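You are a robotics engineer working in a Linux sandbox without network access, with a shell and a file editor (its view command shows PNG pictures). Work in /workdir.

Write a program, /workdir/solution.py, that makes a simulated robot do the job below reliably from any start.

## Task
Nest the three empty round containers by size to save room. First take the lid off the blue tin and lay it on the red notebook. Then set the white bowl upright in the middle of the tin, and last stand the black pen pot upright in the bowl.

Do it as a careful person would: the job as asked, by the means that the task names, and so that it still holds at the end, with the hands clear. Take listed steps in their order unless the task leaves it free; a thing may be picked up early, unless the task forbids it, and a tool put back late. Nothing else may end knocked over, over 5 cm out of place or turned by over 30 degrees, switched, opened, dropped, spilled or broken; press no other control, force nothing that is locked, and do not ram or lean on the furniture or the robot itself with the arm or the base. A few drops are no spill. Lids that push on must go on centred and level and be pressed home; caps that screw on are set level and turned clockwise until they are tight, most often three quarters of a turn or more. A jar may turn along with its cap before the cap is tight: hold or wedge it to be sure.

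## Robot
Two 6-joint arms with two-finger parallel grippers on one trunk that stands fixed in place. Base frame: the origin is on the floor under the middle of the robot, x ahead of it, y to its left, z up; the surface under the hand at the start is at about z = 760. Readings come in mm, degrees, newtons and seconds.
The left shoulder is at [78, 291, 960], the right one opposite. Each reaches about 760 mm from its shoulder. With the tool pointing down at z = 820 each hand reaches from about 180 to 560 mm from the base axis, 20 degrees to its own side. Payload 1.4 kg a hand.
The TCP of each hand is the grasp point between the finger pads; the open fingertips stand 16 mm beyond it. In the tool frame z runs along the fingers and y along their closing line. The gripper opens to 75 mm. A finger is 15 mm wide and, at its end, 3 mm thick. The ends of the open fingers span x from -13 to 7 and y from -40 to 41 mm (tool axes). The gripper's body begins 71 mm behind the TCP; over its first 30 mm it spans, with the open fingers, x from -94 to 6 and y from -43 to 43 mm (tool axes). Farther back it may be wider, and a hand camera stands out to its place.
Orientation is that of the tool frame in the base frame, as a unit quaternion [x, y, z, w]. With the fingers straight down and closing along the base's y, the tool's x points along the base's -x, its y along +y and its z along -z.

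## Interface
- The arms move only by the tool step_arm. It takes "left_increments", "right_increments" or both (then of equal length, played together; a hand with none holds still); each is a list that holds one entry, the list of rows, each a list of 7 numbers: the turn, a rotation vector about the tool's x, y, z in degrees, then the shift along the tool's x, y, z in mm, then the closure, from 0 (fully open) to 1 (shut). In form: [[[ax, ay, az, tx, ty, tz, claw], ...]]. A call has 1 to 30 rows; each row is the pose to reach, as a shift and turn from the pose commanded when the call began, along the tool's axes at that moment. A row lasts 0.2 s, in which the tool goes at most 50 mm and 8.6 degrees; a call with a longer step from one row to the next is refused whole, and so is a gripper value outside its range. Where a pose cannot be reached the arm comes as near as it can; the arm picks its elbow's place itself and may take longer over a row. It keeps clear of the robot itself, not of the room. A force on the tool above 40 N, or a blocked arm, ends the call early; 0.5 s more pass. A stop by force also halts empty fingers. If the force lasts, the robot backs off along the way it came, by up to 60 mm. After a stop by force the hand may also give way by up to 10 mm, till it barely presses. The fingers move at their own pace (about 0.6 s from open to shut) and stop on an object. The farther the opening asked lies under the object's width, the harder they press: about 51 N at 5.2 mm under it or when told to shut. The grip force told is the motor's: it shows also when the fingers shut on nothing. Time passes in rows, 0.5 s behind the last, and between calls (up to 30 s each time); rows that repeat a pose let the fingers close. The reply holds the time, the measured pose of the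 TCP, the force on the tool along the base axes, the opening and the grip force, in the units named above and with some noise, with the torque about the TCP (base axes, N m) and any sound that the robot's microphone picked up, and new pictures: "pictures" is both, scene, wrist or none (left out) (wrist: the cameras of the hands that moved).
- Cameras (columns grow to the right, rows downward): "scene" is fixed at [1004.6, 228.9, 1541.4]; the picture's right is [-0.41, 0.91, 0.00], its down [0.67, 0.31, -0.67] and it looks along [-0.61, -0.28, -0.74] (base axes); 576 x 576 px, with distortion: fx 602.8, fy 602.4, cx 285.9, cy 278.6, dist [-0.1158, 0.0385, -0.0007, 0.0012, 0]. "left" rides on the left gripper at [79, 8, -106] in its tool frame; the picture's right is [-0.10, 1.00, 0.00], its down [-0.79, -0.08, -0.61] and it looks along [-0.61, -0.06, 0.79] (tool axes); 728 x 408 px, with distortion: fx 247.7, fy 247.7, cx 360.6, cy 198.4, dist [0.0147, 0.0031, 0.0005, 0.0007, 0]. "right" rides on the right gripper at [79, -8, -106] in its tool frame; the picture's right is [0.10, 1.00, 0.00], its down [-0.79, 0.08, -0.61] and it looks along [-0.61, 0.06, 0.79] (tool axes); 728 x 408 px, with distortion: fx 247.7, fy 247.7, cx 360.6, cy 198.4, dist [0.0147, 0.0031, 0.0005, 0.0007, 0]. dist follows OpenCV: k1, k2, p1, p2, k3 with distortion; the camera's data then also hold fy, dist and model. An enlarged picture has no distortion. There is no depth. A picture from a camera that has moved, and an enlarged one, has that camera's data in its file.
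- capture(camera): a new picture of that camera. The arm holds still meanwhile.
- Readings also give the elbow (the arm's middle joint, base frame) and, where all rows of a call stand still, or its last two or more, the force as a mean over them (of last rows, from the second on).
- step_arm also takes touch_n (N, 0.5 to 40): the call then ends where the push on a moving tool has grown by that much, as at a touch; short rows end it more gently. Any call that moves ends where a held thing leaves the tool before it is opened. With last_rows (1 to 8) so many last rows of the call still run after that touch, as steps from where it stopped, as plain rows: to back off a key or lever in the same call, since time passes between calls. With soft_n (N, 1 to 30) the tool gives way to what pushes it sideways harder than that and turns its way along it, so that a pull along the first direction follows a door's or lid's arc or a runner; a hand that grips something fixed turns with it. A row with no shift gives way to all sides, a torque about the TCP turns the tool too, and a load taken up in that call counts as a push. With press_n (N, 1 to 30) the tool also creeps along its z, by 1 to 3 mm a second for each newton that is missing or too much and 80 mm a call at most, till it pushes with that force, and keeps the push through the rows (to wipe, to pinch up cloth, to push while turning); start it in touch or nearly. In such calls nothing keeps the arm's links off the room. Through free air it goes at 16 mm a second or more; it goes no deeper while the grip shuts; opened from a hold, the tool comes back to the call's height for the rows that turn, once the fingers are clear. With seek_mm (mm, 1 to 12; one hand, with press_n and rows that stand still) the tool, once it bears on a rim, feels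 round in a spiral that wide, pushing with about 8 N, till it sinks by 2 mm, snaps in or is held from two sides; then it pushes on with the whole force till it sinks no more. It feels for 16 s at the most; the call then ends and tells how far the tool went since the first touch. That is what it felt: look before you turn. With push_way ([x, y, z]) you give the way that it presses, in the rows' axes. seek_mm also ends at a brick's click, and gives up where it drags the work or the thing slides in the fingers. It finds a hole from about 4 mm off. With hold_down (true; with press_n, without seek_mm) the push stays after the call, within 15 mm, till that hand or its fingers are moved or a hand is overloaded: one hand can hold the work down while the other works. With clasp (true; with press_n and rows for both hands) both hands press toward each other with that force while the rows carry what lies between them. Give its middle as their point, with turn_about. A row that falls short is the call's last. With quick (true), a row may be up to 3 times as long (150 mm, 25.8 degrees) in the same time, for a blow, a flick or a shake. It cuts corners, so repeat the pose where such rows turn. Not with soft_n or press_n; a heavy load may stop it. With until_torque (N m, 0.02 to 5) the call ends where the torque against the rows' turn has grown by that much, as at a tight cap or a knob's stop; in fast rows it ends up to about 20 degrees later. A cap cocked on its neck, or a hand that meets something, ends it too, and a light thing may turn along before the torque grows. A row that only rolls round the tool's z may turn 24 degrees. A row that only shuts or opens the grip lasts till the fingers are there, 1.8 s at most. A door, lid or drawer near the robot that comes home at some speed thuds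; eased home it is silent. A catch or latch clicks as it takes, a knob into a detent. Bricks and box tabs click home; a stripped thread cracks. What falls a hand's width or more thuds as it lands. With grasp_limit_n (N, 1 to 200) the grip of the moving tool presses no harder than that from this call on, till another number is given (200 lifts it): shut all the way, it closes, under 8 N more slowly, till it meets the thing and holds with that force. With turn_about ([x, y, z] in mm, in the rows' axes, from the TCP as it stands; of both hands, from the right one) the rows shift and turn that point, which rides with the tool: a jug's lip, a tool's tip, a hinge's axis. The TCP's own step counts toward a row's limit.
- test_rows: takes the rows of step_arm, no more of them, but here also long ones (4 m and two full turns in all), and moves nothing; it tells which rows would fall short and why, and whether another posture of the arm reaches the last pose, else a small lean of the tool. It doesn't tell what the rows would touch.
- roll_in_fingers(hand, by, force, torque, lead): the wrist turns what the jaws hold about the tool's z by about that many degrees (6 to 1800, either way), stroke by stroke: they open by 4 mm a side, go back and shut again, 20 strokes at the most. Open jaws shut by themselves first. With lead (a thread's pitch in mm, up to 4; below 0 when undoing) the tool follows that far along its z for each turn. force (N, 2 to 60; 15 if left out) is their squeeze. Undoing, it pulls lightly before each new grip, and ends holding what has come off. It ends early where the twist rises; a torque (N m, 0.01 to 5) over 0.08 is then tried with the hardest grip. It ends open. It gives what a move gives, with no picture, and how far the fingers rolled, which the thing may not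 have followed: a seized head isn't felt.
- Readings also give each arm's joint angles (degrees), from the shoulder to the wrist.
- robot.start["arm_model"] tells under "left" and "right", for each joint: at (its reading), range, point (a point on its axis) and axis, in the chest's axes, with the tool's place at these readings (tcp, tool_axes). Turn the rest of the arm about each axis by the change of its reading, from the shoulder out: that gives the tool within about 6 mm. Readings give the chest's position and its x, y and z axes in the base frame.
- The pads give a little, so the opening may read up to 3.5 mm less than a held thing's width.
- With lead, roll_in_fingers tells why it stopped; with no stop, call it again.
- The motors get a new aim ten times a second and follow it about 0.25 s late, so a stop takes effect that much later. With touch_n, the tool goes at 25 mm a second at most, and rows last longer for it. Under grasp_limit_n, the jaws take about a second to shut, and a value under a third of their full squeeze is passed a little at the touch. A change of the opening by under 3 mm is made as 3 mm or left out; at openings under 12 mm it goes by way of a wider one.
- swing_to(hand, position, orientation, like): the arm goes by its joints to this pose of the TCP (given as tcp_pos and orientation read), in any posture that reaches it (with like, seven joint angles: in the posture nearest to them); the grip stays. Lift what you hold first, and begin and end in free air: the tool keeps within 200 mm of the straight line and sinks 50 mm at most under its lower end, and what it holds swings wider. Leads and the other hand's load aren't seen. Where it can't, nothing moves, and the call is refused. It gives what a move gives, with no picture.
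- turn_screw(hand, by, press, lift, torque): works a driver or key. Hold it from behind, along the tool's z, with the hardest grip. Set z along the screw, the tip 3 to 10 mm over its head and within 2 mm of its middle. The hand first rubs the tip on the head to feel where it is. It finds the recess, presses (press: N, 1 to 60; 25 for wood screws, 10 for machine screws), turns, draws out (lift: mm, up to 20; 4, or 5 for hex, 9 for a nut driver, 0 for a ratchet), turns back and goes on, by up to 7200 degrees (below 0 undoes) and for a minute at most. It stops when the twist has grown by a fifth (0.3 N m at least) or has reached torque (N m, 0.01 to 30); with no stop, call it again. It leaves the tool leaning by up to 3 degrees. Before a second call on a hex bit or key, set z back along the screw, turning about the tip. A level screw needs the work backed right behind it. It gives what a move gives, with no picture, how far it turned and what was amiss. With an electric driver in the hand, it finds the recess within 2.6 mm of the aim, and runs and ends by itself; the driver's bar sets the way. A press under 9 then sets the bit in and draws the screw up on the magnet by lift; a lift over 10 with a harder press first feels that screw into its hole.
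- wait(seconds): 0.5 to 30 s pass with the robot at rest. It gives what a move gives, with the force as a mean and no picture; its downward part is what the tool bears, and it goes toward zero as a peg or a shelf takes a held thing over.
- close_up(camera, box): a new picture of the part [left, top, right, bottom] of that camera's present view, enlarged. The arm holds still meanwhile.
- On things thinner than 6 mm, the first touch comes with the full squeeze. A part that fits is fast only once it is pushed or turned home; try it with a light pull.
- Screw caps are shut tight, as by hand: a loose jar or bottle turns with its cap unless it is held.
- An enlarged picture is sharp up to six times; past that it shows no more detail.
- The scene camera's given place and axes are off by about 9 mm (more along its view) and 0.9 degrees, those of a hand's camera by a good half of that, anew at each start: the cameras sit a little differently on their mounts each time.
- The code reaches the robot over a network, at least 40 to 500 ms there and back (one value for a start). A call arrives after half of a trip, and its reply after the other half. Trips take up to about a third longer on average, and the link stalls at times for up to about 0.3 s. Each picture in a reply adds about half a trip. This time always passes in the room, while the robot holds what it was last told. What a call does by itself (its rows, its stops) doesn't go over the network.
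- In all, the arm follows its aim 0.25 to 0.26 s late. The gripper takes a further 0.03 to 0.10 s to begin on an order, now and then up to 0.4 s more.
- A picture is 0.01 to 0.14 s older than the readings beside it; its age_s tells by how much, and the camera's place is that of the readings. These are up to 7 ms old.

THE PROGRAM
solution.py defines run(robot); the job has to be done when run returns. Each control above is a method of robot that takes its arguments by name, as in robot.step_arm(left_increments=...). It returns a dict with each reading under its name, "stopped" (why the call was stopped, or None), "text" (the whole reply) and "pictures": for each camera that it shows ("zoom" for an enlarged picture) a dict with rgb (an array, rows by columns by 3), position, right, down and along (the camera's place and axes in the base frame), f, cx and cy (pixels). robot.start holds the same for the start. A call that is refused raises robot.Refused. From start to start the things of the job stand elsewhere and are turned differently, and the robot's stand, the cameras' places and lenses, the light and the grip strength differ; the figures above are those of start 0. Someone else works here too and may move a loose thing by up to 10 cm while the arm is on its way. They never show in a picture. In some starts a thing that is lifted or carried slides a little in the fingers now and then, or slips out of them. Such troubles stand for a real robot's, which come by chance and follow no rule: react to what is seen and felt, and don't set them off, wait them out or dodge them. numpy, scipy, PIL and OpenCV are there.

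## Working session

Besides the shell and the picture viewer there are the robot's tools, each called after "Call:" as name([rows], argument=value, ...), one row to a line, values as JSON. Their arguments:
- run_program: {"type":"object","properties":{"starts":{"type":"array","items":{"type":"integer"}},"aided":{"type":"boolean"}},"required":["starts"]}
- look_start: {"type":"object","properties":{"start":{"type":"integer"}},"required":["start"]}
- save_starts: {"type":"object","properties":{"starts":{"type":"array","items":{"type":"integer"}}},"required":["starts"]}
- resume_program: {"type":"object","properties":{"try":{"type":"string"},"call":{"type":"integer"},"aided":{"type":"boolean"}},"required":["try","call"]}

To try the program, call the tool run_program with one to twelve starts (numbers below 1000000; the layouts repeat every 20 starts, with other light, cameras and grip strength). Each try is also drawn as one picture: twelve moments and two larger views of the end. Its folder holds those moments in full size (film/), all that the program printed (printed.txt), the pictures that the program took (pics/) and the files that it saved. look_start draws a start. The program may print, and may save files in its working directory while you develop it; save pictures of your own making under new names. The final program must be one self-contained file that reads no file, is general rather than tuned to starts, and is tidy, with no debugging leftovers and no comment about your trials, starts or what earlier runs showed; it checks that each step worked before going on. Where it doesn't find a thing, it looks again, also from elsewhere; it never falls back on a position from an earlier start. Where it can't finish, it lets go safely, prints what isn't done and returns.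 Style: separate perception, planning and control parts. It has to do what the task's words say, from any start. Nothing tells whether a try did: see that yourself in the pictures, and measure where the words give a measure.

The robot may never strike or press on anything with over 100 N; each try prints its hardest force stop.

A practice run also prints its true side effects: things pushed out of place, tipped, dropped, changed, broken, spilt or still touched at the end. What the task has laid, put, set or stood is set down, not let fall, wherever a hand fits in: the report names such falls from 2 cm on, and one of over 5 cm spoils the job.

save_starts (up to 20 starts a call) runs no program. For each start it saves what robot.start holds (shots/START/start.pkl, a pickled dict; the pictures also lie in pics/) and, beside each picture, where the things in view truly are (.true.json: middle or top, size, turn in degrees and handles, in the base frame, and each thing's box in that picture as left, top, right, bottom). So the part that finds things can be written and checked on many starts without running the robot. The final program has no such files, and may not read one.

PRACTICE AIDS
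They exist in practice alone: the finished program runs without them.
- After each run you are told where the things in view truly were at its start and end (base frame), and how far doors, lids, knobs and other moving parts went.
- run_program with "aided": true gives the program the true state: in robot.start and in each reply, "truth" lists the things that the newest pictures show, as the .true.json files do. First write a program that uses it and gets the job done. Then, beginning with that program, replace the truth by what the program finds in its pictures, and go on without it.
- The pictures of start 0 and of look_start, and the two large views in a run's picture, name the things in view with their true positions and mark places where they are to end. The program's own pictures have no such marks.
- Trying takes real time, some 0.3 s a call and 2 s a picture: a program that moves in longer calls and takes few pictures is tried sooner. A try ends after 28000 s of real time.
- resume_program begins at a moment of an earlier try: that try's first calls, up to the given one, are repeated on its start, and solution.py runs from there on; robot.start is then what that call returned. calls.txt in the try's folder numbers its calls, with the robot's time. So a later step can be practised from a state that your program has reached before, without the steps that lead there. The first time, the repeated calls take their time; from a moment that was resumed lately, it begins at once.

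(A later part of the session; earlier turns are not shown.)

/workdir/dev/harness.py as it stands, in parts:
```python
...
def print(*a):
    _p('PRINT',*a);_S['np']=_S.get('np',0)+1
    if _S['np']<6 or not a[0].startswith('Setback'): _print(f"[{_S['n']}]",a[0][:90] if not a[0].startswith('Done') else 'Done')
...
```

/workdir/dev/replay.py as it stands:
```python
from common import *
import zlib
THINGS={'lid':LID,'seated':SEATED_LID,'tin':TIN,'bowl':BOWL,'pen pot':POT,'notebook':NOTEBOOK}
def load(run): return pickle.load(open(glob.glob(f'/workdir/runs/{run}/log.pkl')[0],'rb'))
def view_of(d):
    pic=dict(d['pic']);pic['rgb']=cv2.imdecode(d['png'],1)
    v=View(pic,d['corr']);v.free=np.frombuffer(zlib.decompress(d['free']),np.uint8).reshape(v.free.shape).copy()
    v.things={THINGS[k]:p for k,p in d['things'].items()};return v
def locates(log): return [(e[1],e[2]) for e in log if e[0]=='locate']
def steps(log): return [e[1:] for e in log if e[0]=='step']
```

```bash
cd /workdir && grep -n "DROP bowl" -A 75 runs/015_start13/trace.txt | cut -c1-205
```

```text
125:[92 139s] DROP bowl [570.3 -38.8 840.1]
126-[93 140s]   set_fingers (45.0,) width 44.4
127-[95 144s]   set_fingers (0.0,) width 0.0
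128-[95 144s] PRINT Setback: test drop.
129-[95 144s] PRINT Setback: the bowl is no longer in the hand.
130-[95 144s] look_around
131-[98 154s]   locate scene lid OK [ 359.  -316.5  771.5] lean 0.2 d [-1.6 -0.9 -1.5] dt 0.2 seen 1.00 sup 0.94 sc 1.93 0.2s T [ 366. -320.  790.] foot 773.0 tilt 0
132-[99 154s]   locate scene tin OK [ 462.7 -108.4  755.6] lean 0.9 d [-6.6 -3.8 -4.4] dt 0.9 seen 0.35 sup 0.67 sc 1.30 0.3s T [ 473. -110.  785.] foot 760.0 tilt 0
133-[100 154s]   locate scene bowl FAIL [602.3 -61.  874.2] lean 10.8 d [ 20.9  -3.7 -13.5] dt 9.6 seen 1.00 sup 0.39 sc 0.72 0.3s T [582. -32. 802.] foot 742.0 tilt 16
134-[101 154s]   locate scene pen pot OK [ 616.7 -185.7  760.1] lean 0.5 d [0.1 0.  0.1] dt 0.5 seen 1.00 sup 0.77 sc 0.82 0.5s T [ 624. -188.  809.] foot 760.0 tilt 0
135-[104 154s]   locate scene bowl OK [565.8 -34.6 768.2] lean 16.2 d [13.9  6.9  5.5] dt 16.2 seen 1.00 sup 0.81 sc 1.81 0.3s T [582. -32. 802.] foot 742.0 tilt 16
136-[105 154s]   locate scene bowl OK [ 484.6 -100.5  762.4] lean 1.1 d [ 3.4 -0.2  2.4] dt 1.1 seen 0.70 sup 0.71 sc 1.66 0.3s T [582. -32. 802.] foot 742.0 tilt 16
137-[106 154s]   locate scene bowl FAIL [ 394.6 -216.3  754.4] lean 5.1 d [ 0.5 18.2 -5.9] dt 5.1 seen 0.79 sup 0.18 sc 0.25 0.3s T [582. -32. 802.] foot 742.0 tilt 16
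138-[107 154s]   locate scene bowl FAIL [586.7 -66.  859.4] lean 9.1 d [  7.2 -11.  -27.9] dt 8.6 seen 1.00 sup 0.33 sc 0.72 0.3s T [582. -32. 802.] foot 742.0 tilt 16
139-[108 154s]   locate scene bowl OK [565.6 -34.8 768.1] lean 16.3 d [-0.4  0.  -0.7] dt 0.3 seen 1.00 sup 0.81 sc 1.81 0.3s T [582. -32. 802.] foot 742.0 tilt 16
140-[109 154s]   locate scene bowl OK [565.6 -34.9 768.2] lean 16.3 d [-0.5 -0.  -0.8] dt 0.0 seen 1.00 sup 0.81 sc 1.81 0.3s T [582. -32. 802.] foot 742.0 tilt 16
141-[110 154s]   locate scene bowl OK [565.6 -34.8 768.1] lean 16.4 d [-0.2  0.  -0.4] dt 0.2 seen 1.00 sup 0.81 sc 1.82 0.3s T [582. -32. 802.] foot 742.0 tilt 16
142-[110 154s]   search bowl missing ['notebook']
143-[110 154s]   search notebook missing []
144-[110 154s]   survey []tin [ 467.7 -107.1  760. ] 0.0; lid [ 360.5 -315.6  773. ] 0.0; bowl [565.6 -34.8 768.1] 16.4; pen pot [ 615.9 -186.   760. ] 0.0; notebook [ 360. -316.  773.] 0.0;
145-[112 169s]   locate right bowl OK [ 463.7 -107.7  755.8] lean 0.5 d [ 3.1  4.4 -4.2] dt 0.5 seen 0.83 sup 0.92 sc 1.82 0.2s T [582. -32. 802.] foot 742.0 tilt 16
146-[112 169s]   locate right bowl FAIL [586.2  -7.2 762.7] lean 0.0 d [2.2 0.8 2.7] dt 0.0 seen 0.00 sup 0.00 sc 0.00 0.1s T [582. -32. 802.] foot 742.0 tilt 16
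147-[112 169s]   locate right bowl FAIL [528.3 138.5 756.8] lean 0.8 d [ 7.9 -0.6 -3.2] dt 0.8 seen 1.00 sup 0.25 sc 0.12 0.1s T [582. -32. 802.] foot 742.0 tilt 16
148-[112 169s]   locate right bowl FAIL [564.2 -24.8 775.7] lean 16.4 d [-1.4 10.1  7.5] dt 0.0 seen 0.00 sup 0.00 sc 0.00 0.1s T [582. -32. 802.] foot 742.0 tilt 16
149-[112 169s]   locate right bowl OK [ 467.5 -102.9  754.2] lean 12.0 d [-0.6 -0.4  1.8] dt 2.8 seen 0.90 sup 0.63 sc 1.49 0.1s T [582. -32. 802.] foot 742.0 tilt 16
150-[112 169s]   locate right bowl OK [450.2 -91.9 747.7] lean 20.2 d [ 0.3  0.8 -1.5] dt 2.0 seen 0.86 sup 0.68 sc 1.54 0.1s T [582. -32. 802.] foot 742.0 tilt 16
151-[112 169s]   locate right bowl OK [489.3 -75.3 779.5] lean 59.7 d [-0.1  0.  -0. ] dt 0.4 seen 0.66 sup 0.89 sc 1.82 0.2s T [582. -32. 802.] foot 742.0 tilt 16
152-[112 169s]   search bowl missing []
153-[113 177s] pick_up bowl
154-[113 177s]   grasps [('right', 0.4, 19), ('right', 0.4, 16), ('right', 0.5, 16)]
155-[116 186s]   locate right bowl OK [ 461.8 -100.   757.1] lean 2.2 d [ 5.7 13.  -9.9] dt 2.2 seen 0.85 sup 0.82 sc 1.37 0.2s T [582. -32. 802.] foot 742.0 tilt 16
156-[116 186s]   learn right err [  0.1  -1.4   0.7  -2.7  -1.6   0.9 -23.4  -2.3  -1.2]
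157-[117 189s]   settle [ 373.5 -109.2  869.2] miss [-1.4 -1.2 -2.2] [-0.3  0.4 -0.1] slack 50 trim [0. 0. 0. 0. 0. 0.]
158-[118 189s]   locate right bowl OK [ 462.1 -113.9  761.4] lean 1.3 d [ 2.5  0.4 -5.6] dt 1.3 seen 0.68 sup 0.74 sc 1.52 0.1s T [582. -32. 802.] foot 742.0 tilt 16
159-[118 189s]   learn right err [  0.   -2.1   0.4  -1.8  -0.7   1.3 -23.8  -4.2   0.3]
160-[119 192s]   settle [ 385.4 -109.2  834. ] miss [-0.6 -0.4  1. ] [-0.  -0.3  0.3] slack 59 trim [0. 0. 0. 0. 0. 0.]
161-[120 192s]   locate right bowl OK [ 460.7 -113.6  763.7] lean 1.5 d [ 0.2 -0.9 -3.4] dt 1.5 seen 0.77 sup 0.67 sc 1.18 0.1s T [582. -32. 802.] foot 742.0 tilt 16
162-[120 192s]   learn right err [  0.   -2.5   0.   -0.2  -0.3   1.1 -20.5  -2.8   2. ]
163-[121 196s]   settle [ 386.1 -108.4  833.7] miss [0.1 0.3 0.7] [ 0.3  0.  -0.1] slack 61 trim [-0.1  0.1 -0.1  0.1  0.2 -0. ]
164-[122 198s]   set_fingers (0.0,) width 4.8
165-[125 206s]   settle [ 376.5 -110.8  854.4] miss [-3.8 -2.1 -1.6] [-0.9  0.4  0.2] slack 55 trim [ 0.1 -0.2 -0.4 -1.2 -0.4 -0.3]
166-[126 206s]   locate right bowl FAIL [ 445.6 -118.6  790.5] lean 9.3 d [ 1.3 -5.5  0.6] dt 8.4 seen 0.71 sup 0.43 sc 0.70 0.2s T [586. -33. 794.] foot 760.0 tilt 0
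167-[126 206s]   locate right bowl FAIL [451.2 -89.8 794.8] lean 20.5 d [-6.2 -3.7 -1.6] dt 1.5 seen 0.78 sup 0.26 sc 0.43 0.1s T [586. -33. 794.] foot 760.0 tilt 0
168-[126 206s]   locate right bowl FAIL [ 465.8 -109.7  786.2] lean 9.7 d [ 4.3 -6.  -4.7] dt 5.7 seen 0.78 sup 0.37 sc 0.59 0.1s T [586. -33. 794.] foot 760.0 tilt 0
169-[126 206s]   locate right bowl OK [ 465.5 -133.4  764.3] lean 11.3 d [ -0.8  -9.4 -25.5] dt 12.3 seen 0.65 sup 0.78 sc 1.65 0.2s T [586. -33. 794.] foot 760.0 tilt 0
170-[126 206s]   locate right bowl FAIL [ 448.5 -142.6  792.5] lean 19.8 d [2.9 0.2 0.3] dt 3.5 seen 0.76 sup 0.37 sc 0.52 0.2s T [586. -33. 794.] foot 760.0 tilt 0
171-[127 206s]   locate scene bowl FAIL [ 454.5 -127.6  769. ] lean 10.4 d [-9.1  7.   4.9] dt 2.0 seen 0.94 sup 0.32 sc 0.56 0.3s T [586. -33. 794.] foot 760.0 tilt 0
172-[127 206s]   locate scene bowl FAIL [ 453.5 -128.1  768.4] lean 10.7 d [-10.3   6.7   4.2] dt 1.8 seen 0.94 sup 0.38 sc 0.54 0.2s T [586. -33. 794.] foot 760.0 tilt 0
173-[127 206s] set_down tin
174-[130 215s]   locate right bowl OK [ 477.4 -105.4  844. ] lean 4.8 d [ 2.1  1.1 -6.2] dt 4.7 seen 0.71 sup 0.88 sc 1.36 0.2s T [586. -33. 794.] foot 760.0 tilt 0
175-[131 215s]   locate scene bowl FAIL [469.6 -98.7 857.6] lean 4.8 d [-8.6  5.  13.7] dt 1.6 seen 0.95 sup 0.35 sc 0.83 0.3s T [586. -33. 794.] foot 760.0 tilt 0
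176-[131 215s]   locate scene bowl FAIL [477.8 -96.4 864.2] lean 4.5 d [-0.2  6.7 20.2] dt 2.0 seen 0.95 sup 0.37 sc 0.82 0.2s T [586. -33. 794.] foot 760.0 tilt 0
177-[131 215s]   locate scene tin FAIL [ 456.3 -105.4  761.1] lean 0.4 d [-11.5   1.4   1.1] dt 0.4 seen 0.65 sup 0.13 sc 0.06 0.3s T [488. -99. 907.] foot 879.0 tilt 2
178-[131 215s]   locate right tin FAIL [ 462.1 -107.4  759.8] lean 2.1 d [-7.3 -0.3 -0.3] dt 2.1 seen 0.15 sup 0.67 sc 0.25 0.2s T [488. -99. 907.] foot 879.0 tilt 2
179-[131 215s] PRINT Setback: the tin is not where it was.
180-[132 215s]   locate right bowl OK [ 479.  -105.1  843.1] lean 5.6 d [ 0.4 -0.  -0.9] dt 1.0 seen 0.71 sup 0.85 sc 1.37 0.2s T [586. -33. 794.] foot 760.0 tilt 0
181-[133 215s]   locate scene bowl FAIL [468.  -99.2 856.2] lean 4.8 d [-10.6   4.7  13.1] dt 1.1 seen 0.96 sup 0.39 sc 0.79 0.8s T [586. -33. 794.] foot 760.0 tilt 0
182-[133 215s]   locate scene bowl FAIL [469.2 -98.9 857.2] lean 5.0 d [-9.7  4.9 14.1] dt 1.1 seen 0.96 sup 0.39 sc 0.78 0.5s T [586. -33. 794.] foot 760.0 tilt 0
183-[134 215s]   locate scene lid OK [ 359.3 -316.2  771.9] lean 0.3 d [-1.2 -0.6 -1.1] dt 0.3 seen 0.93 sup 0.92 sc 1.92 0.6s T [ 366. -320.  790.] foot 773.0 tilt 0
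184-[135 215s]   locate scene tin FAIL [ 457.3 -102.1  771.3] lean 3.9 d [-6.9  4.6 11.2] dt 3.9 seen 0.64 sup 0.08 sc 0.05 0.7s T [488. -99. 907.] foot 879.0 tilt 2
185-[136 215s]   locate scene pen pot OK [ 616.8 -185.6  760.2] lean 0.5 d [0.2 0.1 0.2] dt 0.5 seen 1.00 sup 0.76 sc 0.83 0.4s T [ 624. -188.  809.] foot 760.0 tilt 0
186-[138 215s]   locate scene tin FAIL [ 377.1 -306.1  753.7] lean 0.8 d [-7.3 -2.7 -6.3] dt 0.8 seen 0.92 sup 0.48 sc 1.15 0.4s T [488. -99. 907.] foot 879.0 tilt 2
187-[139 215s]   locate scene tin FAIL [ 380.7 -246.9  759.4] lean 2.2 d [-0.4  2.7 -0.7] dt 2.2 seen 0.69 sup 0.18 sc 0.22 0.4s T [489. -99. 907.] foot 879.0 tilt 2
188-[140 215s]   locate scene tin OK [ 410.6 -118.8  794. ] lean 9.6 d [-9.1 -1.8 33.3] dt 9.6 seen 0.38 sup 0.78 sc 1.75 0.3s T [489. -99. 907.] foot 879.0 tilt 2
189-[140 215s]   search tin missing ['notebook']
190-[140 215s]   search notebook missing []
191-[140 215s]   survey []tin [ 410.6 -118.8  794. ] 9.6; lid [ 360.4 -315.6  773. ] 0.0; bowl [ 479.  -105.1  843.1] 5.6; pen pot [ 615.9 -186.   760. ] 0.0; notebook [ 360. -320.  773.] 0.0;
192-[140 215s] set_down tin
193-[142 227s]   locate right bowl OK [ 419.1 -114.   889.6] lean 1.7 d [ 0.   0.2 -0.5] dt 0.8 seen 0.71 sup 0.82 sc 1.22 0.2s T [586. -33. 794.] foot 760.0 tilt 0
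194-[143 227s]   locate scene bowl FAIL [ 414.8 -114.3  906.5] lean 6.6 d [-1.9 -7.5 16.5] dt 6.5 seen 0.95 sup 0.45 sc 1.07 0.2s T [586. -33. 794.] foot 760.0 tilt 0
195-[143 227s]   locate scene bowl FAIL [ 383.3 -126.7  884.8] lean 9.1 d [-34.  -22.7  -5.6] dt 8.8 seen 0.95 sup 0.43 sc 1.06 0.2s T [586. -33. 794.] foot 760.0 tilt 0
196-[143 227s]   locate scene tin FAIL [ 397.1 -106.9  796.1] lean 10.2 d [-14.   11.6   2. ] dt 0.7 seen 0.69 sup 0.13 sc 0.12 0.3s T [ 436. -114.  956.] foot 925.0 tilt 4
197-[143 227s]   locate right tin FAIL [ 409.7 -125.4  814.7] lean 9.6 d [-1.  -6.6 20.7] dt 0.0 seen 0.00 sup 0.00 sc 0.00 0.1s T [ 436. -114.  956.] foot 925.0 tilt 4
198-[143 227s] PRINT Setback: the tin is not where it was.
199-[144 227s]   locate right bowl OK [ 419.3 -113.9  889.4] lean 1.9 d [-0.1 -0.  -0.2] dt 0.2 seen 0.71 sup 0.79 sc 1.21 0.2s T [586. -33. 794.] foot 760.0 tilt 0
200-[145 227s]   locate scene bowl FAIL [ 413.  -115.   904.9] lean 6.6 d [-3.4 -8.1 15.1] dt 6.5 seen 0.94 sup 0.41 sc 1.04 0.4s T [586. -33. 794.] foot 760.0 tilt 0
```

View /workdir/runs/015_start13/film.png

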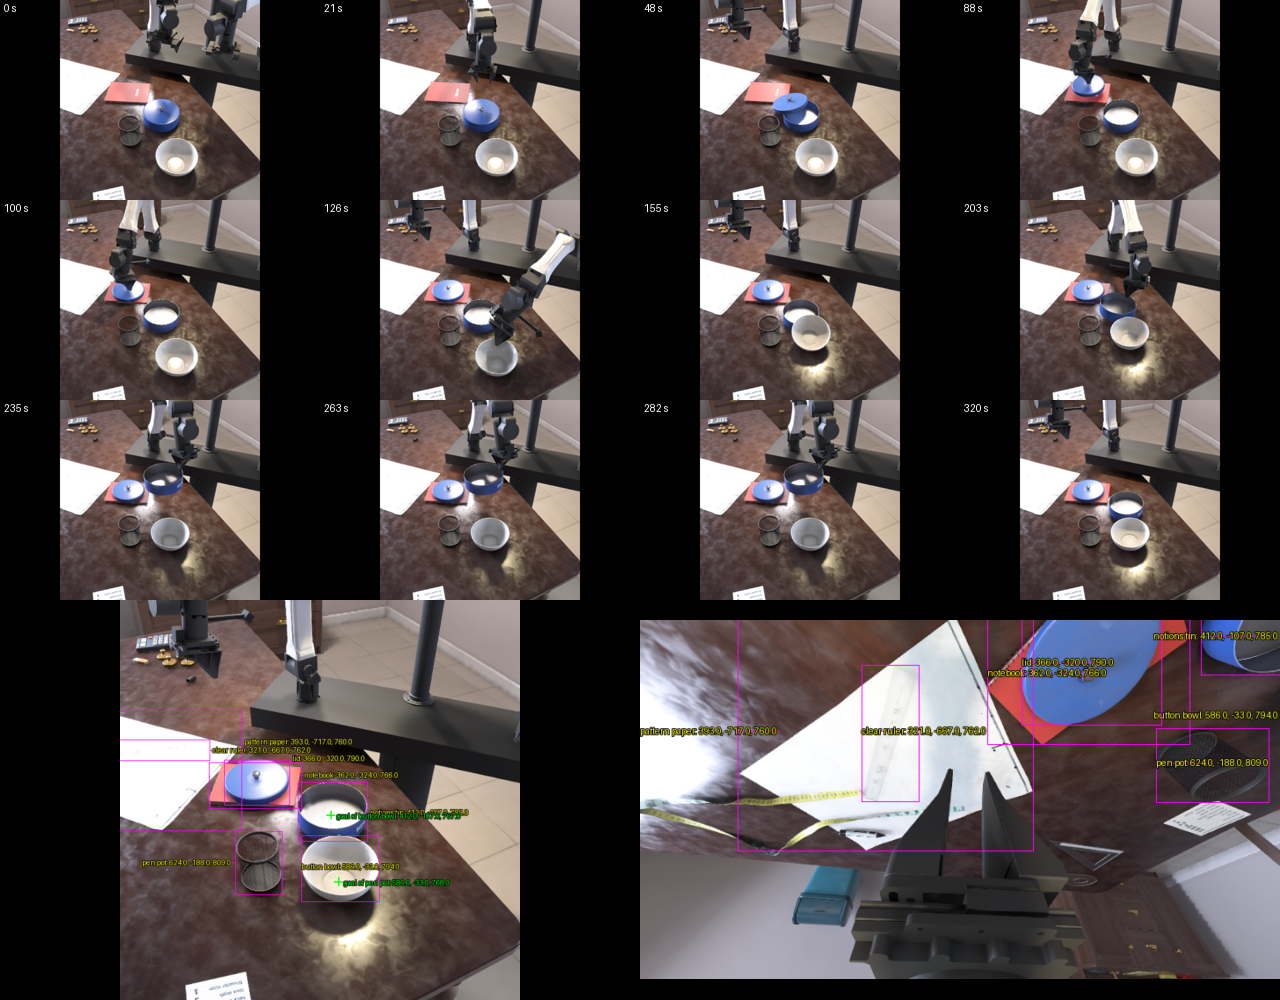

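```bash
cd /workdir && grep -n "DROP pen" -A 400 runs/015_start8/trace.txt | grep -v "scene lid\|scene tin\|scene bowl\|FAIL.*sup 0.[0-3]\|search notebook" | cut -c1-195 | head -60
```

```text
133:[97 198s] DROP pen pot [ 546.  -143.2  874.8]
134-[98 200s]   set_fingers (45.0,) width 45.2
135-[100 203s]   set_fingers (0.0,) width 0.0
136-[100 203s] PRINT Setback: test drop.
137-[100 203s] PRINT Setback: the pen pot is no longer in the hand.
138-[100 203s] look_around
146-[112 212s]   locate scene pen pot FAIL [ 622.8 -368.3  793.9] lean 90.4 d [-1.5 -5.6 -7.8] dt 0.9 seen 1.00 sup 0.50 sc 0.59 0.6s T [ 595. -313.  800.] foot 750.0 tilt 90
147-[113 212s]   locate scene pen pot OK [ 590.  -269.2  800.7] lean 89.7 d [6.6 4.3 0.3] dt 7.3 seen 1.00 sup 0.61 sc 0.78 0.6s T [ 595. -313.  800.] foot 750.0 tilt 90
153-[119 212s]   locate scene pen pot FAIL [ 622.8 -368.   794.4] lean 90.6 d [-11.  -19.2 -17.1] dt 0.7 seen 1.00 sup 0.53 sc 0.59 0.4s T [ 595. -313.  800.] foot 750.0 tilt 90
154-[119 212s]   search pen pot missing ['notebook']
156-[119 212s]   survey []tin [450.1 -75.9 760. ] 0.0; lid [ 300.2 -311.4  773. ] 0.0; bowl [450.3 -73.7 767. ] 0.0; pen pot [ 590.  -269.2  800.7] 89.7; notebook [ 300. -312.  773.] 0.0;
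160-[121 260s]   locate right pen pot OK [ 582.6 -274.8  797.1] lean 92.9 d [-3.8 -3.9 -8.8] dt 4.0 seen 0.81 sup 0.79 sc 0.65 0.2s T [ 595. -313.  800.] foot 750.0 tilt 90
161-[121 260s]   locate right pen pot OK [ 791.4 -134.2  809.8] lean 61.4 d [ 5.4  1.2 -2.4] dt 1.4 seen 0.46 sup 0.58 sc 0.69 0.2s T [ 595. -313.  800.] foot 750.0 tilt 90
162-[121 260s]   locate right pen pot OK [ 624.4 -361.6  790.8] lean 87.6 d [-4.4  1.3  5.1] dt 4.3 seen 0.80 sup 0.86 sc 0.70 0.2s T [ 595. -313.  800.] foot 750.0 tilt 90
163-[121 260s]   locate right pen pot OK [ 789.3 -142.3  814.3] lean 57.9 d [3.9 2.  0.3] dt 1.2 seen 0.56 sup 0.65 sc 0.99 0.3s T [ 595. -313.  800.] foot 750.0 tilt 90
164-[121 260s]   search pen pot missing []
165-[122 278s] pick_up pen pot
166-[122 278s]   grasps [('right', 1.7, 70), ('right', 1.7, 77), ('right', 2.0, 74)]
168-[126 290s]   set_fingers (40.0,) width 40.0
169-[127 291s] PRINT Setback: the pen pot is not where it was.
170-[127 291s] look_around
178-[139 300s]   locate scene pen pot FAIL [ 622.5 -368.2  794.2] lean 90.6 d [-1.2 -5.2 -7.8] dt 1.3 seen 1.00 sup 0.52 sc 0.59 0.5s T [ 595. -313.  800.] foot 750.0 tilt 90
179-[140 300s]   locate scene pen pot OK [ 590.1 -269.   800.9] lean 89.7 d [6.7 4.5 0.4] dt 7.3 seen 1.00 sup 0.61 sc 0.78 0.4s T [ 595. -313.  800.] foot 750.0 tilt 90
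183-[144 300s]   locate scene pen pot FAIL [ 623.5 -367.   794.7] lean 90.4 d [-5.9 -9.9 -8.6] dt 0.9 seen 1.00 sup 0.52 sc 0.58 0.4s T [ 595. -313.  800.] foot 750.0 tilt 90
184-[145 300s]   locate scene pen pot FAIL [ 622.5 -368.4  794. ] lean 90.6 d [-5.2 -9.3 -8.3] dt 0.6 seen 1.00 sup 0.53 sc 0.59 0.4s T [ 595. -313.  800.] foot 750.0 tilt 90
185-[146 300s]   locate scene pen pot OK [ 590.1 -269.   800.8] lean 89.7 d [-0.2 -0.  -0.4] dt 0.2 seen 1.00 sup 0.59 sc 0.78 0.4s T [ 595. -313.  800.] foot 750.0 tilt 90
186-[146 300s]   search pen pot missing ['notebook']
188-[146 300s]   survey []tin [450.1 -75.9 760. ] 0.0; lid [ 300.2 -311.4  773. ] 0.0; bowl [450.3 -73.7 767. ] 0.0; pen pot [ 590.1 -269.   800.9] 89.7; notebook [ 300. -312.  773.] 0.0;
189-[148 347s]   locate right pen pot FAIL [827.4 -40.3 753.5] lean 2.1 d [ 9.6  4.7 -6.6] dt 2.1 seen 1.00 sup 0.42 sc 0.45 0.2s T [ 595. -313.  800.] foot 750.0 tilt 90
190-[148 347s]   locate right pen pot OK [ 864.5 -108.9  760.1] lean 3.9 d [ 2.6  0.9 -0.1] dt 3.9 seen 0.58 sup 0.58 sc 0.77 0.1s T [ 595. -313.  800.] foot 750.0 tilt 90
191-[148 347s]   locate right pen pot OK [902.2 -85.4 734.4] lean 0.9 d [-20.7  -8.6 -25.6] dt 0.9 seen 0.57 sup 0.71 sc 0.67 0.1s T [ 595. -313.  800.] foot 750.0 tilt 90
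192-[148 347s]   locate right pen pot OK [ 599.3 -274.8  779.8] lean 90.9 d [  6.4  -7.  -23. ] dt 2.2 seen 0.90 sup 0.69 sc 0.64 0.2s T [ 595. -313.  800.] foot 750.0 tilt 90
193-[148 347s]   locate right pen pot OK [ 635.3 -364.9  775.4] lean 89.1 d [ 19.4  -2.9 -26.1] dt 3.6 seen 0.90 sup 0.75 sc 0.64 0.2s T [ 595. -313.  800.] foot 750.0 tilt 90
194-[148 347s]   locate right pen pot OK [ 587.1 -273.2  796.2] lean 90.2 d [ 0.4 -0.  -0.5] dt 0.1 seen 0.87 sup 0.78 sc 0.63 0.2s T [ 595. -313.  800.] foot 750.0 tilt 90
195-[148 347s]   locate right pen pot OK [ 838.9 -189.9  823. ] lean 92.2 d [ 5.3  2.5 -2.6] dt 0.7 seen 0.41 sup 1.00 sc 1.52 0.2s T [ 595. -313.  800.] foot 750.0 tilt 90
196-[148 347s]   search pen pot missing []
197-[149 365s] pick_up pen pot
198-[149 365s]   grasps [('right', 11.6, 91), ('right', 11.7, 91), ('right', 13.7, 91)]
199-[152 376s]   locate right pen pot FAIL [ 854.1 -149.3  799.6] lean 91.8 d [ 18.   42.4 -22.7] dt 2.0 seen 1.00 sup 0.46 sc 0.59 0.3s T [ 595. -313.  800.] foot 750.0 tilt 90
200-[153 379s]   set_fingers (40.0,) width 40.0
201-[154 380s] PRINT Setback: the pen pot is not where it was.
202-[154 380s] look_around
210-[166 391s]   locate scene pen pot FAIL [ 622.2 -368.7  793.8] lean 90.6 d [-1.4 -5.8 -8.2] dt 1.3 seen 1.00 sup 0.51 sc 0.58 0.4s T [ 595. -313.  800.] foot 750.0 tilt 90
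211-[167 391s]   locate scene pen pot OK [ 590.  -269.2  800.8] lean 89.7 d [6.6 4.3 0.3] dt 7.3 seen 1.00 sup 0.59 sc 0.78 0.4s T [ 595. -313.  800.] foot 750.0 tilt 90
215-[171 391s]   locate scene pen pot FAIL [ 586.8 -273.8  796. ] lean 55.6 d [-1.7 -2.6 -2.5] dt 0.6 seen 1.00 sup 0.42 sc 0.41 0.4s T [ 595. -313.  800.] foot 750.0 tilt 90
216-[172 391s]   locate scene pen pot FAIL [ 587.  -273.5  796.3] lean 55.7 d [-1.1 -1.6 -2.1] dt 1.1 seen 1.00 sup 0.41 sc 0.41 0.4s T [ 595. -313.  800.] foot 750.0 tilt 90
217-[173 391s]   locate scene pen pot FAIL [ 587.3 -273.1  796.6] lean 55.7 d [-1.1 -1.4 -2. ] dt 1.2 seen 1.00 sup 0.41 sc 0.40 0.4s T [ 595. -313.  800.] foot 750.0 tilt 90
218-[173 391s]   search pen pot missing ['notebook']
220-[173 391s]   survey []tin [450.1 -75.9 760. ] 0.0; lid [ 300.2 -311.4  773. ] 0.0; bowl [450.3 -73.7 767. ] 0.0; pen pot [ 590.  -269.2  800.8] 89.7; notebook [ 300. -312.  773.] 0.0;
221-[175 431s]   locate right pen pot OK [ 859.8 -112.9  761.8] lean 3.3 d [0.8 4.4 1.6] dt 3.3 seen 0.53 sup 0.59 sc 0.53 0.1s T [ 595. -313.  800.] foot 750.0 tilt 90
222-[175 431s]   locate right pen pot FAIL [833.3 -35.7 752.6] lean 2.5 d [ 9.6  6.6 -7.5] dt 2.5 seen 1.00 sup 0.44 sc 0.46 0.2s T [ 595. -313.  800.] foot 750.0 tilt 90
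223-[175 431s]   locate right pen pot FAIL [915.  -78.9 720.4] lean 2.7 d [-13.4  -7.7 -39.7] dt 2.7 seen 0.72 sup 0.48 sc 0.73 0.1s T [ 595. -313.  800.] foot 750.0 tilt 90
224-[175 431s]   locate right pen pot OK [ 600.9 -274.7  779.2] lean 90.8 d [  7.3  -7.1 -23.4] dt 2.7 seen 0.90 sup 0.74 sc 0.65 0.2s T [ 595. -313.  800.] foot 750.0 tilt 90
225-[175 431s]   locate right pen pot OK [ 838.6 -122.6  799.7] lean 60.3 d [0.5 0.2 1.5] dt 1.0 seen 0.59 sup 0.68 sc 1.06 0.1s T [ 595. -313.  800.] foot 750.0 tilt 90
226-[175 431s]   locate right pen pot FAIL [ 849.9 -115.5  781.5] lean 55.3 d [ 2.4  2.3 -3.1] dt 3.7 seen 0.69 sup 0.48 sc 0.98 0.1s T [ 595. -313.  800.] foot 750.0 tilt 90
227-[175 431s]   locate right pen pot OK [ 843.1 -120.   794.8] lean 59.7 d [ 3.3  2.8 -2.5] dt 0.4 seen 0.61 sup 0.60 sc 1.05 0.1s T [ 595. -313.  800.] foot 750.0 tilt 90
228-[175 431s]   search pen pot missing []
229-[176 446s] pick_up pen pot
230-[176 446s]   grasps [('right', 1.7, 78), ('right', 1.9, 69), ('right', 2.1, 82)]
232-[180 458s]   set_fingers (40.0,) width 40.0
```

```bash
cd /workdir && grep -n "DROP bowl" -A 100 runs/015_start1/trace.txt | grep -v "scene lid\|FAIL.*sup 0.[0-3]\|search notebook" | cut -c1-195 | head -64
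```

```text
80:[63 109s] DROP bowl [484.   47.1 842.7]
81-[64 111s]   set_fingers (45.0,) width 44.6
82-[66 115s]   set_fingers (0.0,) width 0.0
83-[66 115s] PRINT Setback: test drop.
84-[66 115s] PRINT Setback: the bowl is no longer in the hand.
85-[66 115s] look_around
87-[70 126s]   locate scene tin OK [520.8 -91.2 757.8] lean 0.6 d [-2.  -1.4 -2.2] dt 0.6 seen 1.00 sup 0.81 sc 1.72 0.4s T [512. -90. 785.] foot 760.0 tilt 0
89-[72 126s]   locate scene pen pot OK [709.4   4.4 760.7] lean 0.4 d [0.5 0.3 0.7] dt 0.4 seen 1.00 sup 0.71 sc 0.75 0.4s T [700.   4. 809.] foot 760.0 tilt 0
90-[75 126s]   locate scene bowl OK [475.8  58.9 761.8] lean 0.8 d [3.  2.8 1.8] dt 0.8 seen 1.00 sup 1.00 sc 2.51 0.3s T [465.  59. 794.] foot 760.0 tilt 0
91-[76 126s]   locate scene bowl FAIL [544.3 -79.1 767.1] lean 0.6 d [-15.6  -6.5   7.1] dt 0.6 seen 1.00 sup 0.53 sc 1.26 0.3s T [465.  59. 794.] foot 760.0 tilt 0
92-[77 126s]   locate scene bowl OK [543.1 -79.7 766.1] lean 0.3 d [10.8  4.6  6.1] dt 0.3 seen 0.92 sup 0.59 sc 1.45 0.3s T [465.  59. 794.] foot 760.0 tilt 0
94-[79 126s]   locate scene bowl OK [475.9  58.9 761.9] lean 0.8 d [-0.6  0.1 -0.8] dt 0.1 seen 1.00 sup 1.00 sc 2.51 0.2s T [465.  59. 794.] foot 760.0 tilt 0
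95-[80 126s]   locate scene bowl OK [475.9  58.9 761.9] lean 0.8 d [-0.5  0.1 -0.7] dt 0.0 seen 1.00 sup 1.00 sc 2.50 0.3s T [465.  59. 794.] foot 760.0 tilt 0
96-[81 126s]   locate scene bowl OK [475.9  58.9 761.9] lean 0.8 d [-0.6  0.  -0.8] dt 0.1 seen 1.00 sup 1.00 sc 2.51 0.3s T [465.  59. 794.] foot 760.0 tilt 0
97-[81 126s]   search bowl missing ['notebook']
99-[81 126s]   survey []tin [522.9 -89.6 760. ] 0.0; lid [ 380.4 -331.1  773. ] 0.0; bowl [473.1  58.4 760. ] 0.0; pen pot [708.3   4.2 760. ] 0.0; notebook [ 380. -332.  773.] 0.0;
100-[81 126s] pick_up bowl
101-[81 126s]   grasps [('right', 0.5, 19), ('right', 0.5, 16), ('right', 0.5, 16)]
102-[84 148s]   locate right bowl OK [477.4  59.6 764.8] lean 1.2 d [ 4.6 -0.1  4.8] dt 1.2 seen 0.90 sup 1.00 sc 2.68 0.2s T [465.  59. 794.] foot 760.0 tilt 0
103-[84 148s]   learn right err [-0.1  0.7  0.2 -1.6  0.1 -0.1 -0.1  1.8  0.3]
104-[85 152s]   settle [393.   31.1 864. ] miss [-0.8  0.1 -0.4] [-0.2  0.2  0. ] slack 46 trim [0. 0. 0. 0. 0. 0.]
105-[86 152s]   locate right bowl OK [471.8  58.1 759. ] lean 0.6 d [-0.8 -0.6 -1. ] dt 0.6 seen 0.72 sup 1.00 sc 2.56 0.2s T [465.  59. 794.] foot 760.0 tilt 0
106-[86 152s]   learn right err [-0.   0.7  0.2 -1.7 -0.4 -0.2 -0.6  2.5  0.2]
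107-[87 155s]   settle [403.   34.  826.2] miss [-1.2 -0.5  0.2] [-0.1 -0.   0.2] slack 51 trim [0. 0. 0. 0. 0. 0.]
108-[88 155s]   locate right bowl OK [472.   59.5 759.7] lean 0.0 d [-1.1  1.2 -0.3] dt 0.0 seen 0.88 sup 1.00 sc 2.43 0.2s T [465.  59. 794.] foot 760.0 tilt 0
109-[88 155s]   learn right err [-0.1  0.7  0.1 -1.7 -0.4 -0.2  0.1  1.9  0.3]
110-[88 155s]   settle [404.   33.  826.5] miss [-0.2 -1.5  0.5] [-0.1  0.   0.3] slack 51 trim [0. 0. 0. 0. 0. 0.]
111-[89 157s]   set_fingers (0.0,) width 4.0
112-[90 159s]   settle [404.   32.5 844.2] miss [-0.4 -1.  -7.3] [-0.5  0.5 -0.1] slack 47 trim [0. 0. 0. 0. 0. 0.]
113-[91 159s]   locate right bowl OK [471.3  55.7 775.6] lean 1.7 d [ 0.5 -0.8 -1.5] dt 1.2 seen 0.82 sup 1.00 sc 2.59 0.2s T [463.  57. 808.] foot 770.0 tilt 2
114-[92 159s]   locate scene bowl OK [473.   56.4 775.5] lean 1.2 d [ 1.   0.7 -0.1] dt 0.6 seen 0.93 sup 1.00 sc 2.49 0.2s T [463.  57. 808.] foot 770.0 tilt 2
115-[92 159s]   learn right err [-0.1  0.8  0.2 -2.  -0.6 -0.3 -0.2  2.   0.1]
116-[92 159s] set_down tin
117-[94 166s]   locate right bowl OK [521.3 -90.3 839.2] lean 1.6 d [ 0.4  1.5 -0.7] dt 0.8 seen 0.81 sup 0.95 sc 2.23 0.2s T [512. -87. 873.] foot 837.0 tilt 2
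118-[95 166s]   locate scene bowl OK [522.3 -87.3 841.1] lean 1.3 d [0.6 2.9 2. ] dt 0.4 seen 0.91 sup 1.00 sc 2.38 0.2s T [512. -87. 873.] foot 837.0 tilt 2
119-[95 166s]   learn right err [-0.   0.6  0.5 -2.1 -0.7  0.4 -0.3  4.9  0.1]
120-[95 166s]   locate scene tin OK [520.8 -90.8 759.9] lean 1.4 d [-1.1 -0.6 -0.1] dt 1.4 seen 0.68 sup 0.89 sc 1.84 0.3s T [512. -90. 785.] foot 760.0 tilt 0
121-[95 166s]   locate right tin OK [522.9 -93.5 758.7] lean 1.4 d [-1.3 -1.9 -1.3] dt 1.5 seen 0.29 sup 0.95 sc 1.54 0.2s T [512. -90. 785.] foot 760.0 tilt 0
122-[95 166s]   learn right err [ 0.   0.6  0.4 -2.1 -0.6  0.3  0.5  4.5  0.5]
123-[96 170s]   settle [447.7 -86.8 906.3] miss [-0.8  0.  -0.5] [-0.1 -0.1 -0.1] slack 42 trim [-0.   0.1 -0.2  0.1 -0.1  0.1]
124-[97 173s]   settle [447.2 -87.9 858.2] miss [-1.3 -0.9 -0.4] [-0.1  0.2  0.1] slack 52 trim [-0.   0.1 -0.2  0.1 -0.1  0.1]
125-[98 173s]   locate right bowl OK [520.4 -91.2 790.9] lean 0.1 d [-0.2  0.1 -0.5] dt 0.0 seen 0.81 sup 1.00 sc 2.48 0.2s T [512. -91. 825.] foot 790.0 tilt 1
126-[99 173s]   locate scene bowl OK [522.5 -91.2 792.6] lean 0.2 d [ 1.8 -0.1  1.7] dt 0.3 seen 0.91 sup 1.00 sc 2.34 0.2s T [512. -91. 825.] foot 790.0 tilt 1
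127-[99 173s]   learn right err [ 0.   0.6  0.4 -2.2 -0.7  0.4  0.6  4.2  0.5]
128-[99 173s]   locate scene tin OK [522.4 -90.3 761.6] lean 0.8 d [0.9 0.4 1.6] dt 0.8 seen 0.60 sup 0.83 sc 1.85 0.3s T [512. -90. 785.] foot 760.0 tilt 0
129-[99 173s]   locate right tin OK [521.4 -89.9 759.7] lean 0.8 d [-0.2 -0.2 -0. ] dt 0.9 seen 0.27 sup 0.91 sc 1.67 0.2s T [512. -90. 785.] foot 760.0 tilt 0
130-[99 173s]   learn right err [ 0.   0.6  0.3 -2.2 -0.6  0.4  0.7  4.2  0.5]
131-[99 173s]   settle [447.7 -88.4 858.4] miss [-0.4 -1.1  0. ] [-0.   0.1 -0. ] slack 52 trim [-0.   0.1 -0.2  0.1 -0.1  0.1]
132-[101 180s]   settle [447.9 -86.2 840.7] miss [-0.2  1.1 -1.5] [ 0.1  0.  -0. ] slack 55 trim [-0.1 -0.  -0.2  0.3 -0.  -0. ]
133-[102 180s]   locate right bowl OK [521.4 -89.2 773.8] lean 0.0 d [0.1 0.2 0.3] dt 0.1 seen 0.81 sup 1.00 sc 2.48 0.2s T [513. -91. 807.] foot 773.0 tilt 1
134-[103 180s]   locate scene bowl OK [523.8 -90.4 775. ] lean 0.3 d [ 2.2 -1.2  1.2] dt 0.2 seen 0.90 sup 1.00 sc 2.24 0.2s T [513. -91. 807.] foot 773.0 tilt 1
135-[103 180s]   learn right err [-0.   0.6  0.3 -2.2 -0.8  0.4  1.2  3.5  0.4]
136-[103 180s]   locate scene tin OK [522.6 -90.1 762.1] lean 0.9 d [1.7 1.  2.1] dt 0.9 seen 0.57 sup 0.89 sc 1.93 0.3s T [512. -90. 785.] foot 760.0 tilt 0
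137-[103 180s]   locate right tin OK [521.  -88.5 759.9] lean 0.7 d [0.2 0.4 0. ] dt 0.7 seen 0.28 sup 0.92 sc 1.87 0.2s T [512. -90. 785.] foot 760.0 tilt 0
138-[103 180s]   learn right err [-0.   0.6  0.3 -2.2 -0.8  0.4  1.2  3.4  0.5]
139-[103 180s]   settle [448.8 -87.7 840.6] miss [ 1.  -0.3 -0.1] [ 0.1  0.1 -0. ] slack 55 trim [-0.1 -0.  -0.2  0.3 -0.  -0. ]
140-[105 184s]   locate right bowl OK [522.6 -90.7 767.6] lean 0.3 d [ 0.3 -0.4  0.2] dt 0.1 seen 0.81 sup 1.00 sc 2.43 0.2s T [513. -90. 801.] foot 766.0 tilt 0
141-[106 184s]   locate scene bowl OK [524.1 -90.3 768.7] lean 0.4 d [1.4 0.5 1.1] dt 0.1 seen 0.81 sup 1.00 sc 2.23 0.2s T [513. -91. 801.] foot 766.0 tilt 0
142-[106 184s]   learn right err [-0.   0.6  0.3 -2.2 -0.8  0.4  1.4  3.4  0.4]
143-[107 186s]   unload [448.2 -88.  833.2]
144-[108 188s]   set_fingers (22.0,) width 22.3
145-[109 190s] look_around
147-[113 199s]   locate scene tin OK [522.8 -90.1 762.5] lean 1.0 d [2.1 1.1 2.5] dt 1.0 seen 0.55 sup 0.90 sc 1.92 0.3s T [512. -90. 785.] foot 760.0 tilt 0
148-[114 199s]   locate scene bowl OK [524.1 -90.6 768.3] lean 0.7 d [1.3 1.  1.7] dt 0.6 seen 0.89 sup 1.00 sc 2.30 0.2s T [513. -91. 801.] foot 767.0 tilt 0
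```

```bash
cd /workdir && grep -n "fell short" -B 10 -A 14 runs/015_start1/trace.txt | cut -c1-195; cd dev && python3 - <<'E'
from replay import *
for n,kw,rep in steps(load('015_start1')):
    if 116<=n<=122:
        h=list(kw)[0].split('_')[0];r=np.array(kw[h+'_increments'][0]);print(n,h,len(r),r[-1],rep[h+'_tcp_pos'],rep[h+'_joint angles'],rep[h+'_force'],rep['stopped'])
E
grep -n "^11[6-9] \|^12[0-2] " ../runs/015_start1/calls.txt; grep -n "pick_up pen pot" -B 3 -A 30 ../runs/015_start8/trace.txt | tail -36 | cut -c1-190
```

```text
144-[108 188s]   set_fingers (22.0,) width 22.3
145-[109 190s] look_around
146-[112 199s]   locate scene lid OK [ 380.2 -331.4  772.7] lean 0.3 d [-0.3 -0.2 -0.3] dt 0.3 seen 1.00 sup 0.96 sc 1.98 0.2s T [ 369. -331.  790.] foot 773.0 tilt 0
147-[113 199s]   locate scene tin OK [522.8 -90.1 762.5] lean 1.0 d [2.1 1.1 2.5] dt 1.0 seen 0.55 sup 0.90 sc 1.92 0.3s T [512. -90. 785.] foot 760.0 tilt 0
148-[114 199s]   locate scene bowl OK [524.1 -90.6 768.3] lean 0.7 d [1.3 1.  1.7] dt 0.6 seen 0.89 sup 1.00 sc 2.30 0.2s T [513. -91. 801.] foot 767.0 tilt 0
149-[115 199s]   locate scene pen pot OK [709.4   4.5 760.7] lean 0.4 d [0.5 0.3 0.7] dt 0.4 seen 1.00 sup 0.72 sc 0.75 0.4s T [700.   4. 809.] foot 760.0 tilt 0
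150-[116 199s]   search notebook missing []
151-[116 199s]   survey []tin [521.2 -90.6 760. ] 0.0; lid [ 380.4 -331.1  773. ] 0.0; bowl [522.2 -90.9 767. ] 0.0; pen pot [708.2   4.2 760. ] 0.0; notebook [ 380. -332.  773.] 0.0;
152-[116 199s] pick_up pen pot
153-[116 199s]   grasps [('left', 6.1, 64), ('left', 6.2, 64), ('left', 6.3, 68)]
154:[118 204s] PRINT Setback: the left arm stopped: it fell short.
155-[118 204s] look_around
156-[119 204s]   locate scene lid OK [ 380.2 -331.4  772.7] lean 0.3 d [-0.3 -0.2 -0.3] dt 0.3 seen 1.00 sup 0.96 sc 1.98 0.2s T [ 369. -331.  790.] foot 773.0 tilt 0
157-[120 204s]   locate scene tin OK [522.8 -90.1 762.4] lean 1.0 d [2.2 1.2 2.4] dt 1.0 seen 0.55 sup 0.93 sc 1.92 0.3s T [512. -90. 785.] foot 760.0 tilt 0
158-[121 204s]   locate scene bowl OK [524.2 -90.6 768.3] lean 0.7 d [1.2 0.7 1.3] dt 0.7 seen 0.89 sup 0.98 sc 2.31 0.2s T [513. -91. 801.] foot 767.0 tilt 0
159-[122 204s]   locate scene pen pot OK [709.4   4.4 760.8] lean 0.4 d [0.5 0.2 0.8] dt 0.4 seen 1.00 sup 0.71 sc 0.75 0.3s T [700.   4. 809.] foot 760.0 tilt 0
160-[123 204s]   search notebook missing []
161-[123 204s]   survey []tin [521.2 -90.6 760. ] 0.0; lid [ 380.4 -331.1  773. ] 0.0; bowl [522.2 -90.9 767. ] 0.0; pen pot [708.3   4.2 760. ] 0.0; notebook [ 380. -332.  773.] 0.0;
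162-[123 204s] pick_up pen pot
163-[123 204s]   grasps [('left', 6.1, 64), ('left', 6.2, 64), ('left', 6.3, 68)]
164-[126 216s]   locate left pen pot OK [711.3   1.2 759.3] lean 0.3 d [ 3.2 -3.5 -0.7] dt 0.3 seen 0.65 sup 0.80 sc 0.79 0.2s T [700.   4. 809.] foot 760.0 tilt 0
165-[126 216s]   learn left err [ 0.  -0.3 -0.1 -1.4  0.5 -0.1 -3.5  1.8 -0.1]
166-[127 220s]   settle [681.8 -24.8 895.2] miss [-0.4  0.8  2.6] [ 0.   0.1 -0.1] slack 10 trim [0. 0. 0. 0. 0. 0.]
167-[128 220s]   locate left pen pot OK [707.8   4.4 762.3] lean 0.2 d [-0.5 -0.1  2.3] dt 0.2 seen 0.33 sup 0.85 sc 0.96 0.6s T [700.   4. 809.] foot 760.0 tilt 0
168-[128 220s]   learn left err [ 0.1 -0.1 -0.  -1.7  0.4 -0.2 -3.2  2.  -0.4]
117 left 17 [   3.   -25.    23.7 -137.  -254.3   76.1    0.5] [284.6, 446.1, 1044.4] [-31.0, 7.1, 0.0, 81.8, 87.5, 94.4, 4.4] [-3.5, -0.6, -3.6] None
116:116 201.5 s capture
117:117 203.3 s step_arm
118:118 204.2 s swing_to
119:119 204.4 s close_up
120:120 204.9 s close_up
121:121 205.4 s close_up
122:122 205.9 s close_up
640-[526 1537s]   locate right pen pot OK [ 600.3 -274.6  778.7] lean 90.7 d [  6.9  -6.9 -23.8] dt 2.4 seen 0.90 sup 0.78 sc 0.68 0.2s T [ 595. -313.  800.] foot 750.0 tilt 90
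641-[526 1537s]   locate right pen pot OK [ 588.4 -273.   795.1] lean 90.5 d [ 0.4  0.2 -0. ] dt 0.3 seen 0.87 sup 0.78 sc 0.63 0.2s T [ 595. -313.  800.] foot 750.0 tilt 90
642-[526 1537s]   locate right pen pot OK [ 634.7 -364.7  774.5] lean 88.1 d [ 20.   -2.6 -26.6] dt 3.5 seen 0.91 sup 0.72 sc 0.65 0.2s T [ 595. -313.  800.] foot 750.0 tilt 90
643-[526 1537s]   locate right pen pot FAIL [ 839.  -122.6  798.3] lean 60.8 d [ 2.   2.2 -1.6] dt 0.6 seen 0.53 sup 0.53 sc 1.05 0.2s T [ 595. -313.  800.] foot 750.0 tilt 90
644-[526 1537s]   search pen pot missing []
645:[527 1554s] pick_up pen pot
646-[527 1554s]   grasps [('right', 9.5, 76), ('right', 9.6, 76), ('right', 11.2, 75)]
647-[529 1560s]   locate right pen pot OK [ 574.8 -272.   808.1] lean 91.8 d [-23.6   3.4  27.5] dt 1.7 seen 0.39 sup 0.90 sc 0.77 0.3s T [ 595. -313.  800.] foot 750.0 tilt 90
648-[529 1560s]   learn right err [ 0.3  1.6  0.1 -1.1 -3.3 -0.4 18.2 -2.4 -2.6]
649-[530 1565s]   settle [ 656.8 -393.7  814.1] miss [-1.5  0.2 -0.7] [0.3 0.3 0. ] slack 22 trim [0. 0. 0. 0. 0. 0.]
650-[531 1565s]   locate right pen pot OK [ 600.3 -274.6  782.7] lean 90.4 d [-0.4 -0.1  4.5] dt 0.4 seen 0.28 sup 0.88 sc 0.94 0.3s T [ 595. -313.  800.] foot 750.0 tilt 90
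651-[531 1565s]   learn right err [ 0.4  1.9  0.2 -1.  -3.3 -0.6 20.1 -3.3 -3.1]
652-[533 1574s]   settle [ 648.6 -357.9  816.2] miss [ 0.  -0.1  2. ] [-0.  -0.2  0.1] slack 25 trim [ 0.   0.2 -0.2  0.1  0.1 -0.1]
653-[534 1574s]   locate right pen pot OK [ 600.2 -275.6  779.7] lean 90.9 d [-1.  -1.2  0.7] dt 0.6 seen 0.50 sup 0.70 sc 0.64 0.3s T [ 595. -313.  800.] foot 750.0 tilt 90
654-[534 1574s]   learn right err [ 0.4  2.   0.2 -1.1 -3.  -0.8 21.4 -3.3 -3.4]
655-[535 1578s]   settle [ 648.7 -359.2  814.3] miss [ 0.1 -1.3  0.1] [ 0.1 -0.1 -0.2] slack 25 trim [ 0.1  0.2 -0.1 -0.2  0.1  0.1]
656-[536 1580s]   set_fingers (0.0,) width 6.7
657-[537 1582s]   settle [ 644.7 -358.3  832.6] miss [-1.5 -0.2 -5.1] [0.1 0.1 0.6] slack 25 trim [0. 0. 0. 0. 0. 0.]
658-[538 1582s]   locate right pen pot OK [ 603.7 -272.4  796.5] lean 89.9 d [ 4.6  1.9 -0.9] dt 1.3 seen 0.54 sup 0.80 sc 0.80 0.3s T [ 597. -308.  817.] foot 763.0 tilt 89
659-[539 1582s]   locate scene pen pot OK [ 590.2 -267.3  814.3] lean 88.5 d [-9.7  6.6 20.2] dt 2.9 seen 0.84 sup 0.57 sc 0.81 0.4s T [ 597. -308.  817.] foot 763.0 tilt 89
660-[539 1582s]   learn right err [ 0.5  0.7  0.  -2.1 -0.4 -1.4  9.6 -1.2 -1.5]
661-[539 1582s] set_down bowl
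662-[543 1599s]   locate right pen pot OK [451.2 -69.7 875.5] lean 2.3 d [ 0.2  0.2 -1.3] dt 2.1 seen 0.53 sup 0.84 sc 1.25 0.4s T [437. -79. 916.] foot 866.0 tilt 1
663-[544 1599s]   locate scene pen pot OK [444.6 -82.6 866.5] lean 1.2 d [-5.  -7.7 -8.9] dt 3.3 seen 0.92 sup 0.67 sc 0.78 0.4s T [436. -79. 916.] foot 866.0 tilt 1
664-[544 1599s]   learn right err [ 0.5  0.2 -0.   0.9 -0.7 -2.9 10.9 -1.8 -1.4]
665-[544 1599s]   locate scene bowl OK [451.2 -73.8 767.7] lean 0.5 d [0.6 0.5 0.7] dt 0.5 seen 0.56 sup 0.83 sc 1.73 0.2s T [440. -72. 801.] foot 767.0 tilt 0
666-[544 1599s]   locate right bowl FAIL [455.7 -60.5 782.6] lean 2.6 d [-0.2 -0.4  9. ] dt 0.0 seen 0.00 sup 0.00 sc 0.00 0.1s T [440. -72. 801.] foot 767.0 tilt 0
667-[545 1605s]   settle [422.8 -48.7 965.5] miss [-0.1  0.1  1. ] [ 0.3 -0.3 -0.1] slack 36 trim [-0.1  0.1 -0.1  0.2  0.3 -0. ]
668-[546 1610s]   settle [422.6 -49.1 900. ] miss [-0.4 -0.5 -1.3] [-0.1  0.3  0.2] slack 29 trim [-0.1  0.1 -0.1  0.2  0.3 -0. ]
669-[547 1610s]   locate right pen pot OK [449.8 -74.2 804.4] lean 0.1 d [ 0.1 -0.  -0.1] dt 0.3 seen 0.51 sup 0.82 sc 1.24 0.3s T [438. -74. 852.] foot 803.0 tilt 1
670-[548 1610s]   locate scene pen pot OK [445.7 -78.5 801.2] lean 0.8 d [-3.8 -3.  -3.3] dt 0.8 seen 0.89 sup 0.72 sc 0.76 0.4s T [438. -74. 852.] foot 803.0 tilt 1
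671-[548 1610s]   learn right err [ 0.6  0.1  0.1  1.2 -0.9 -3.1 10.7 -2.5 -1.4]
672-[548 1610s]   locate scene bowl OK [451.3 -73.6 767.7] lean 0.6 d [0.9 0.8 0.8] dt 0.6 seen 0.58 sup 0.88 sc 1.85 0.2s T [440. -72. 801.] foot 767.0 tilt 0
673-[548 1610s]   locate right bowl FAIL [449.5 -73.3 767.7] lean 0.6 d [-2.4 -1.6 -0.2] dt 0.2 seen 0.21 sup 0.94 sc 2.20 0.2s T [440. -72. 801.] foot 767.0 tilt 0
674-[548 1610s]   settle [421.3 -50.1 899.1] miss [-1.7 -1.6 -0. ] [ 0.   0.4 -0.1] slack 29 trim [-0.1  0.1 -0.1  0.2  0.3 -0. ]
675-[549 1614s]   settle [422.  -48.6 882.7] miss [-1.1 -0.  -1.8] [-0.2  0.6 -0. ] slack 28 trim [-0.1  0.1 -0.1  0.2  0.3 -0. ]
```

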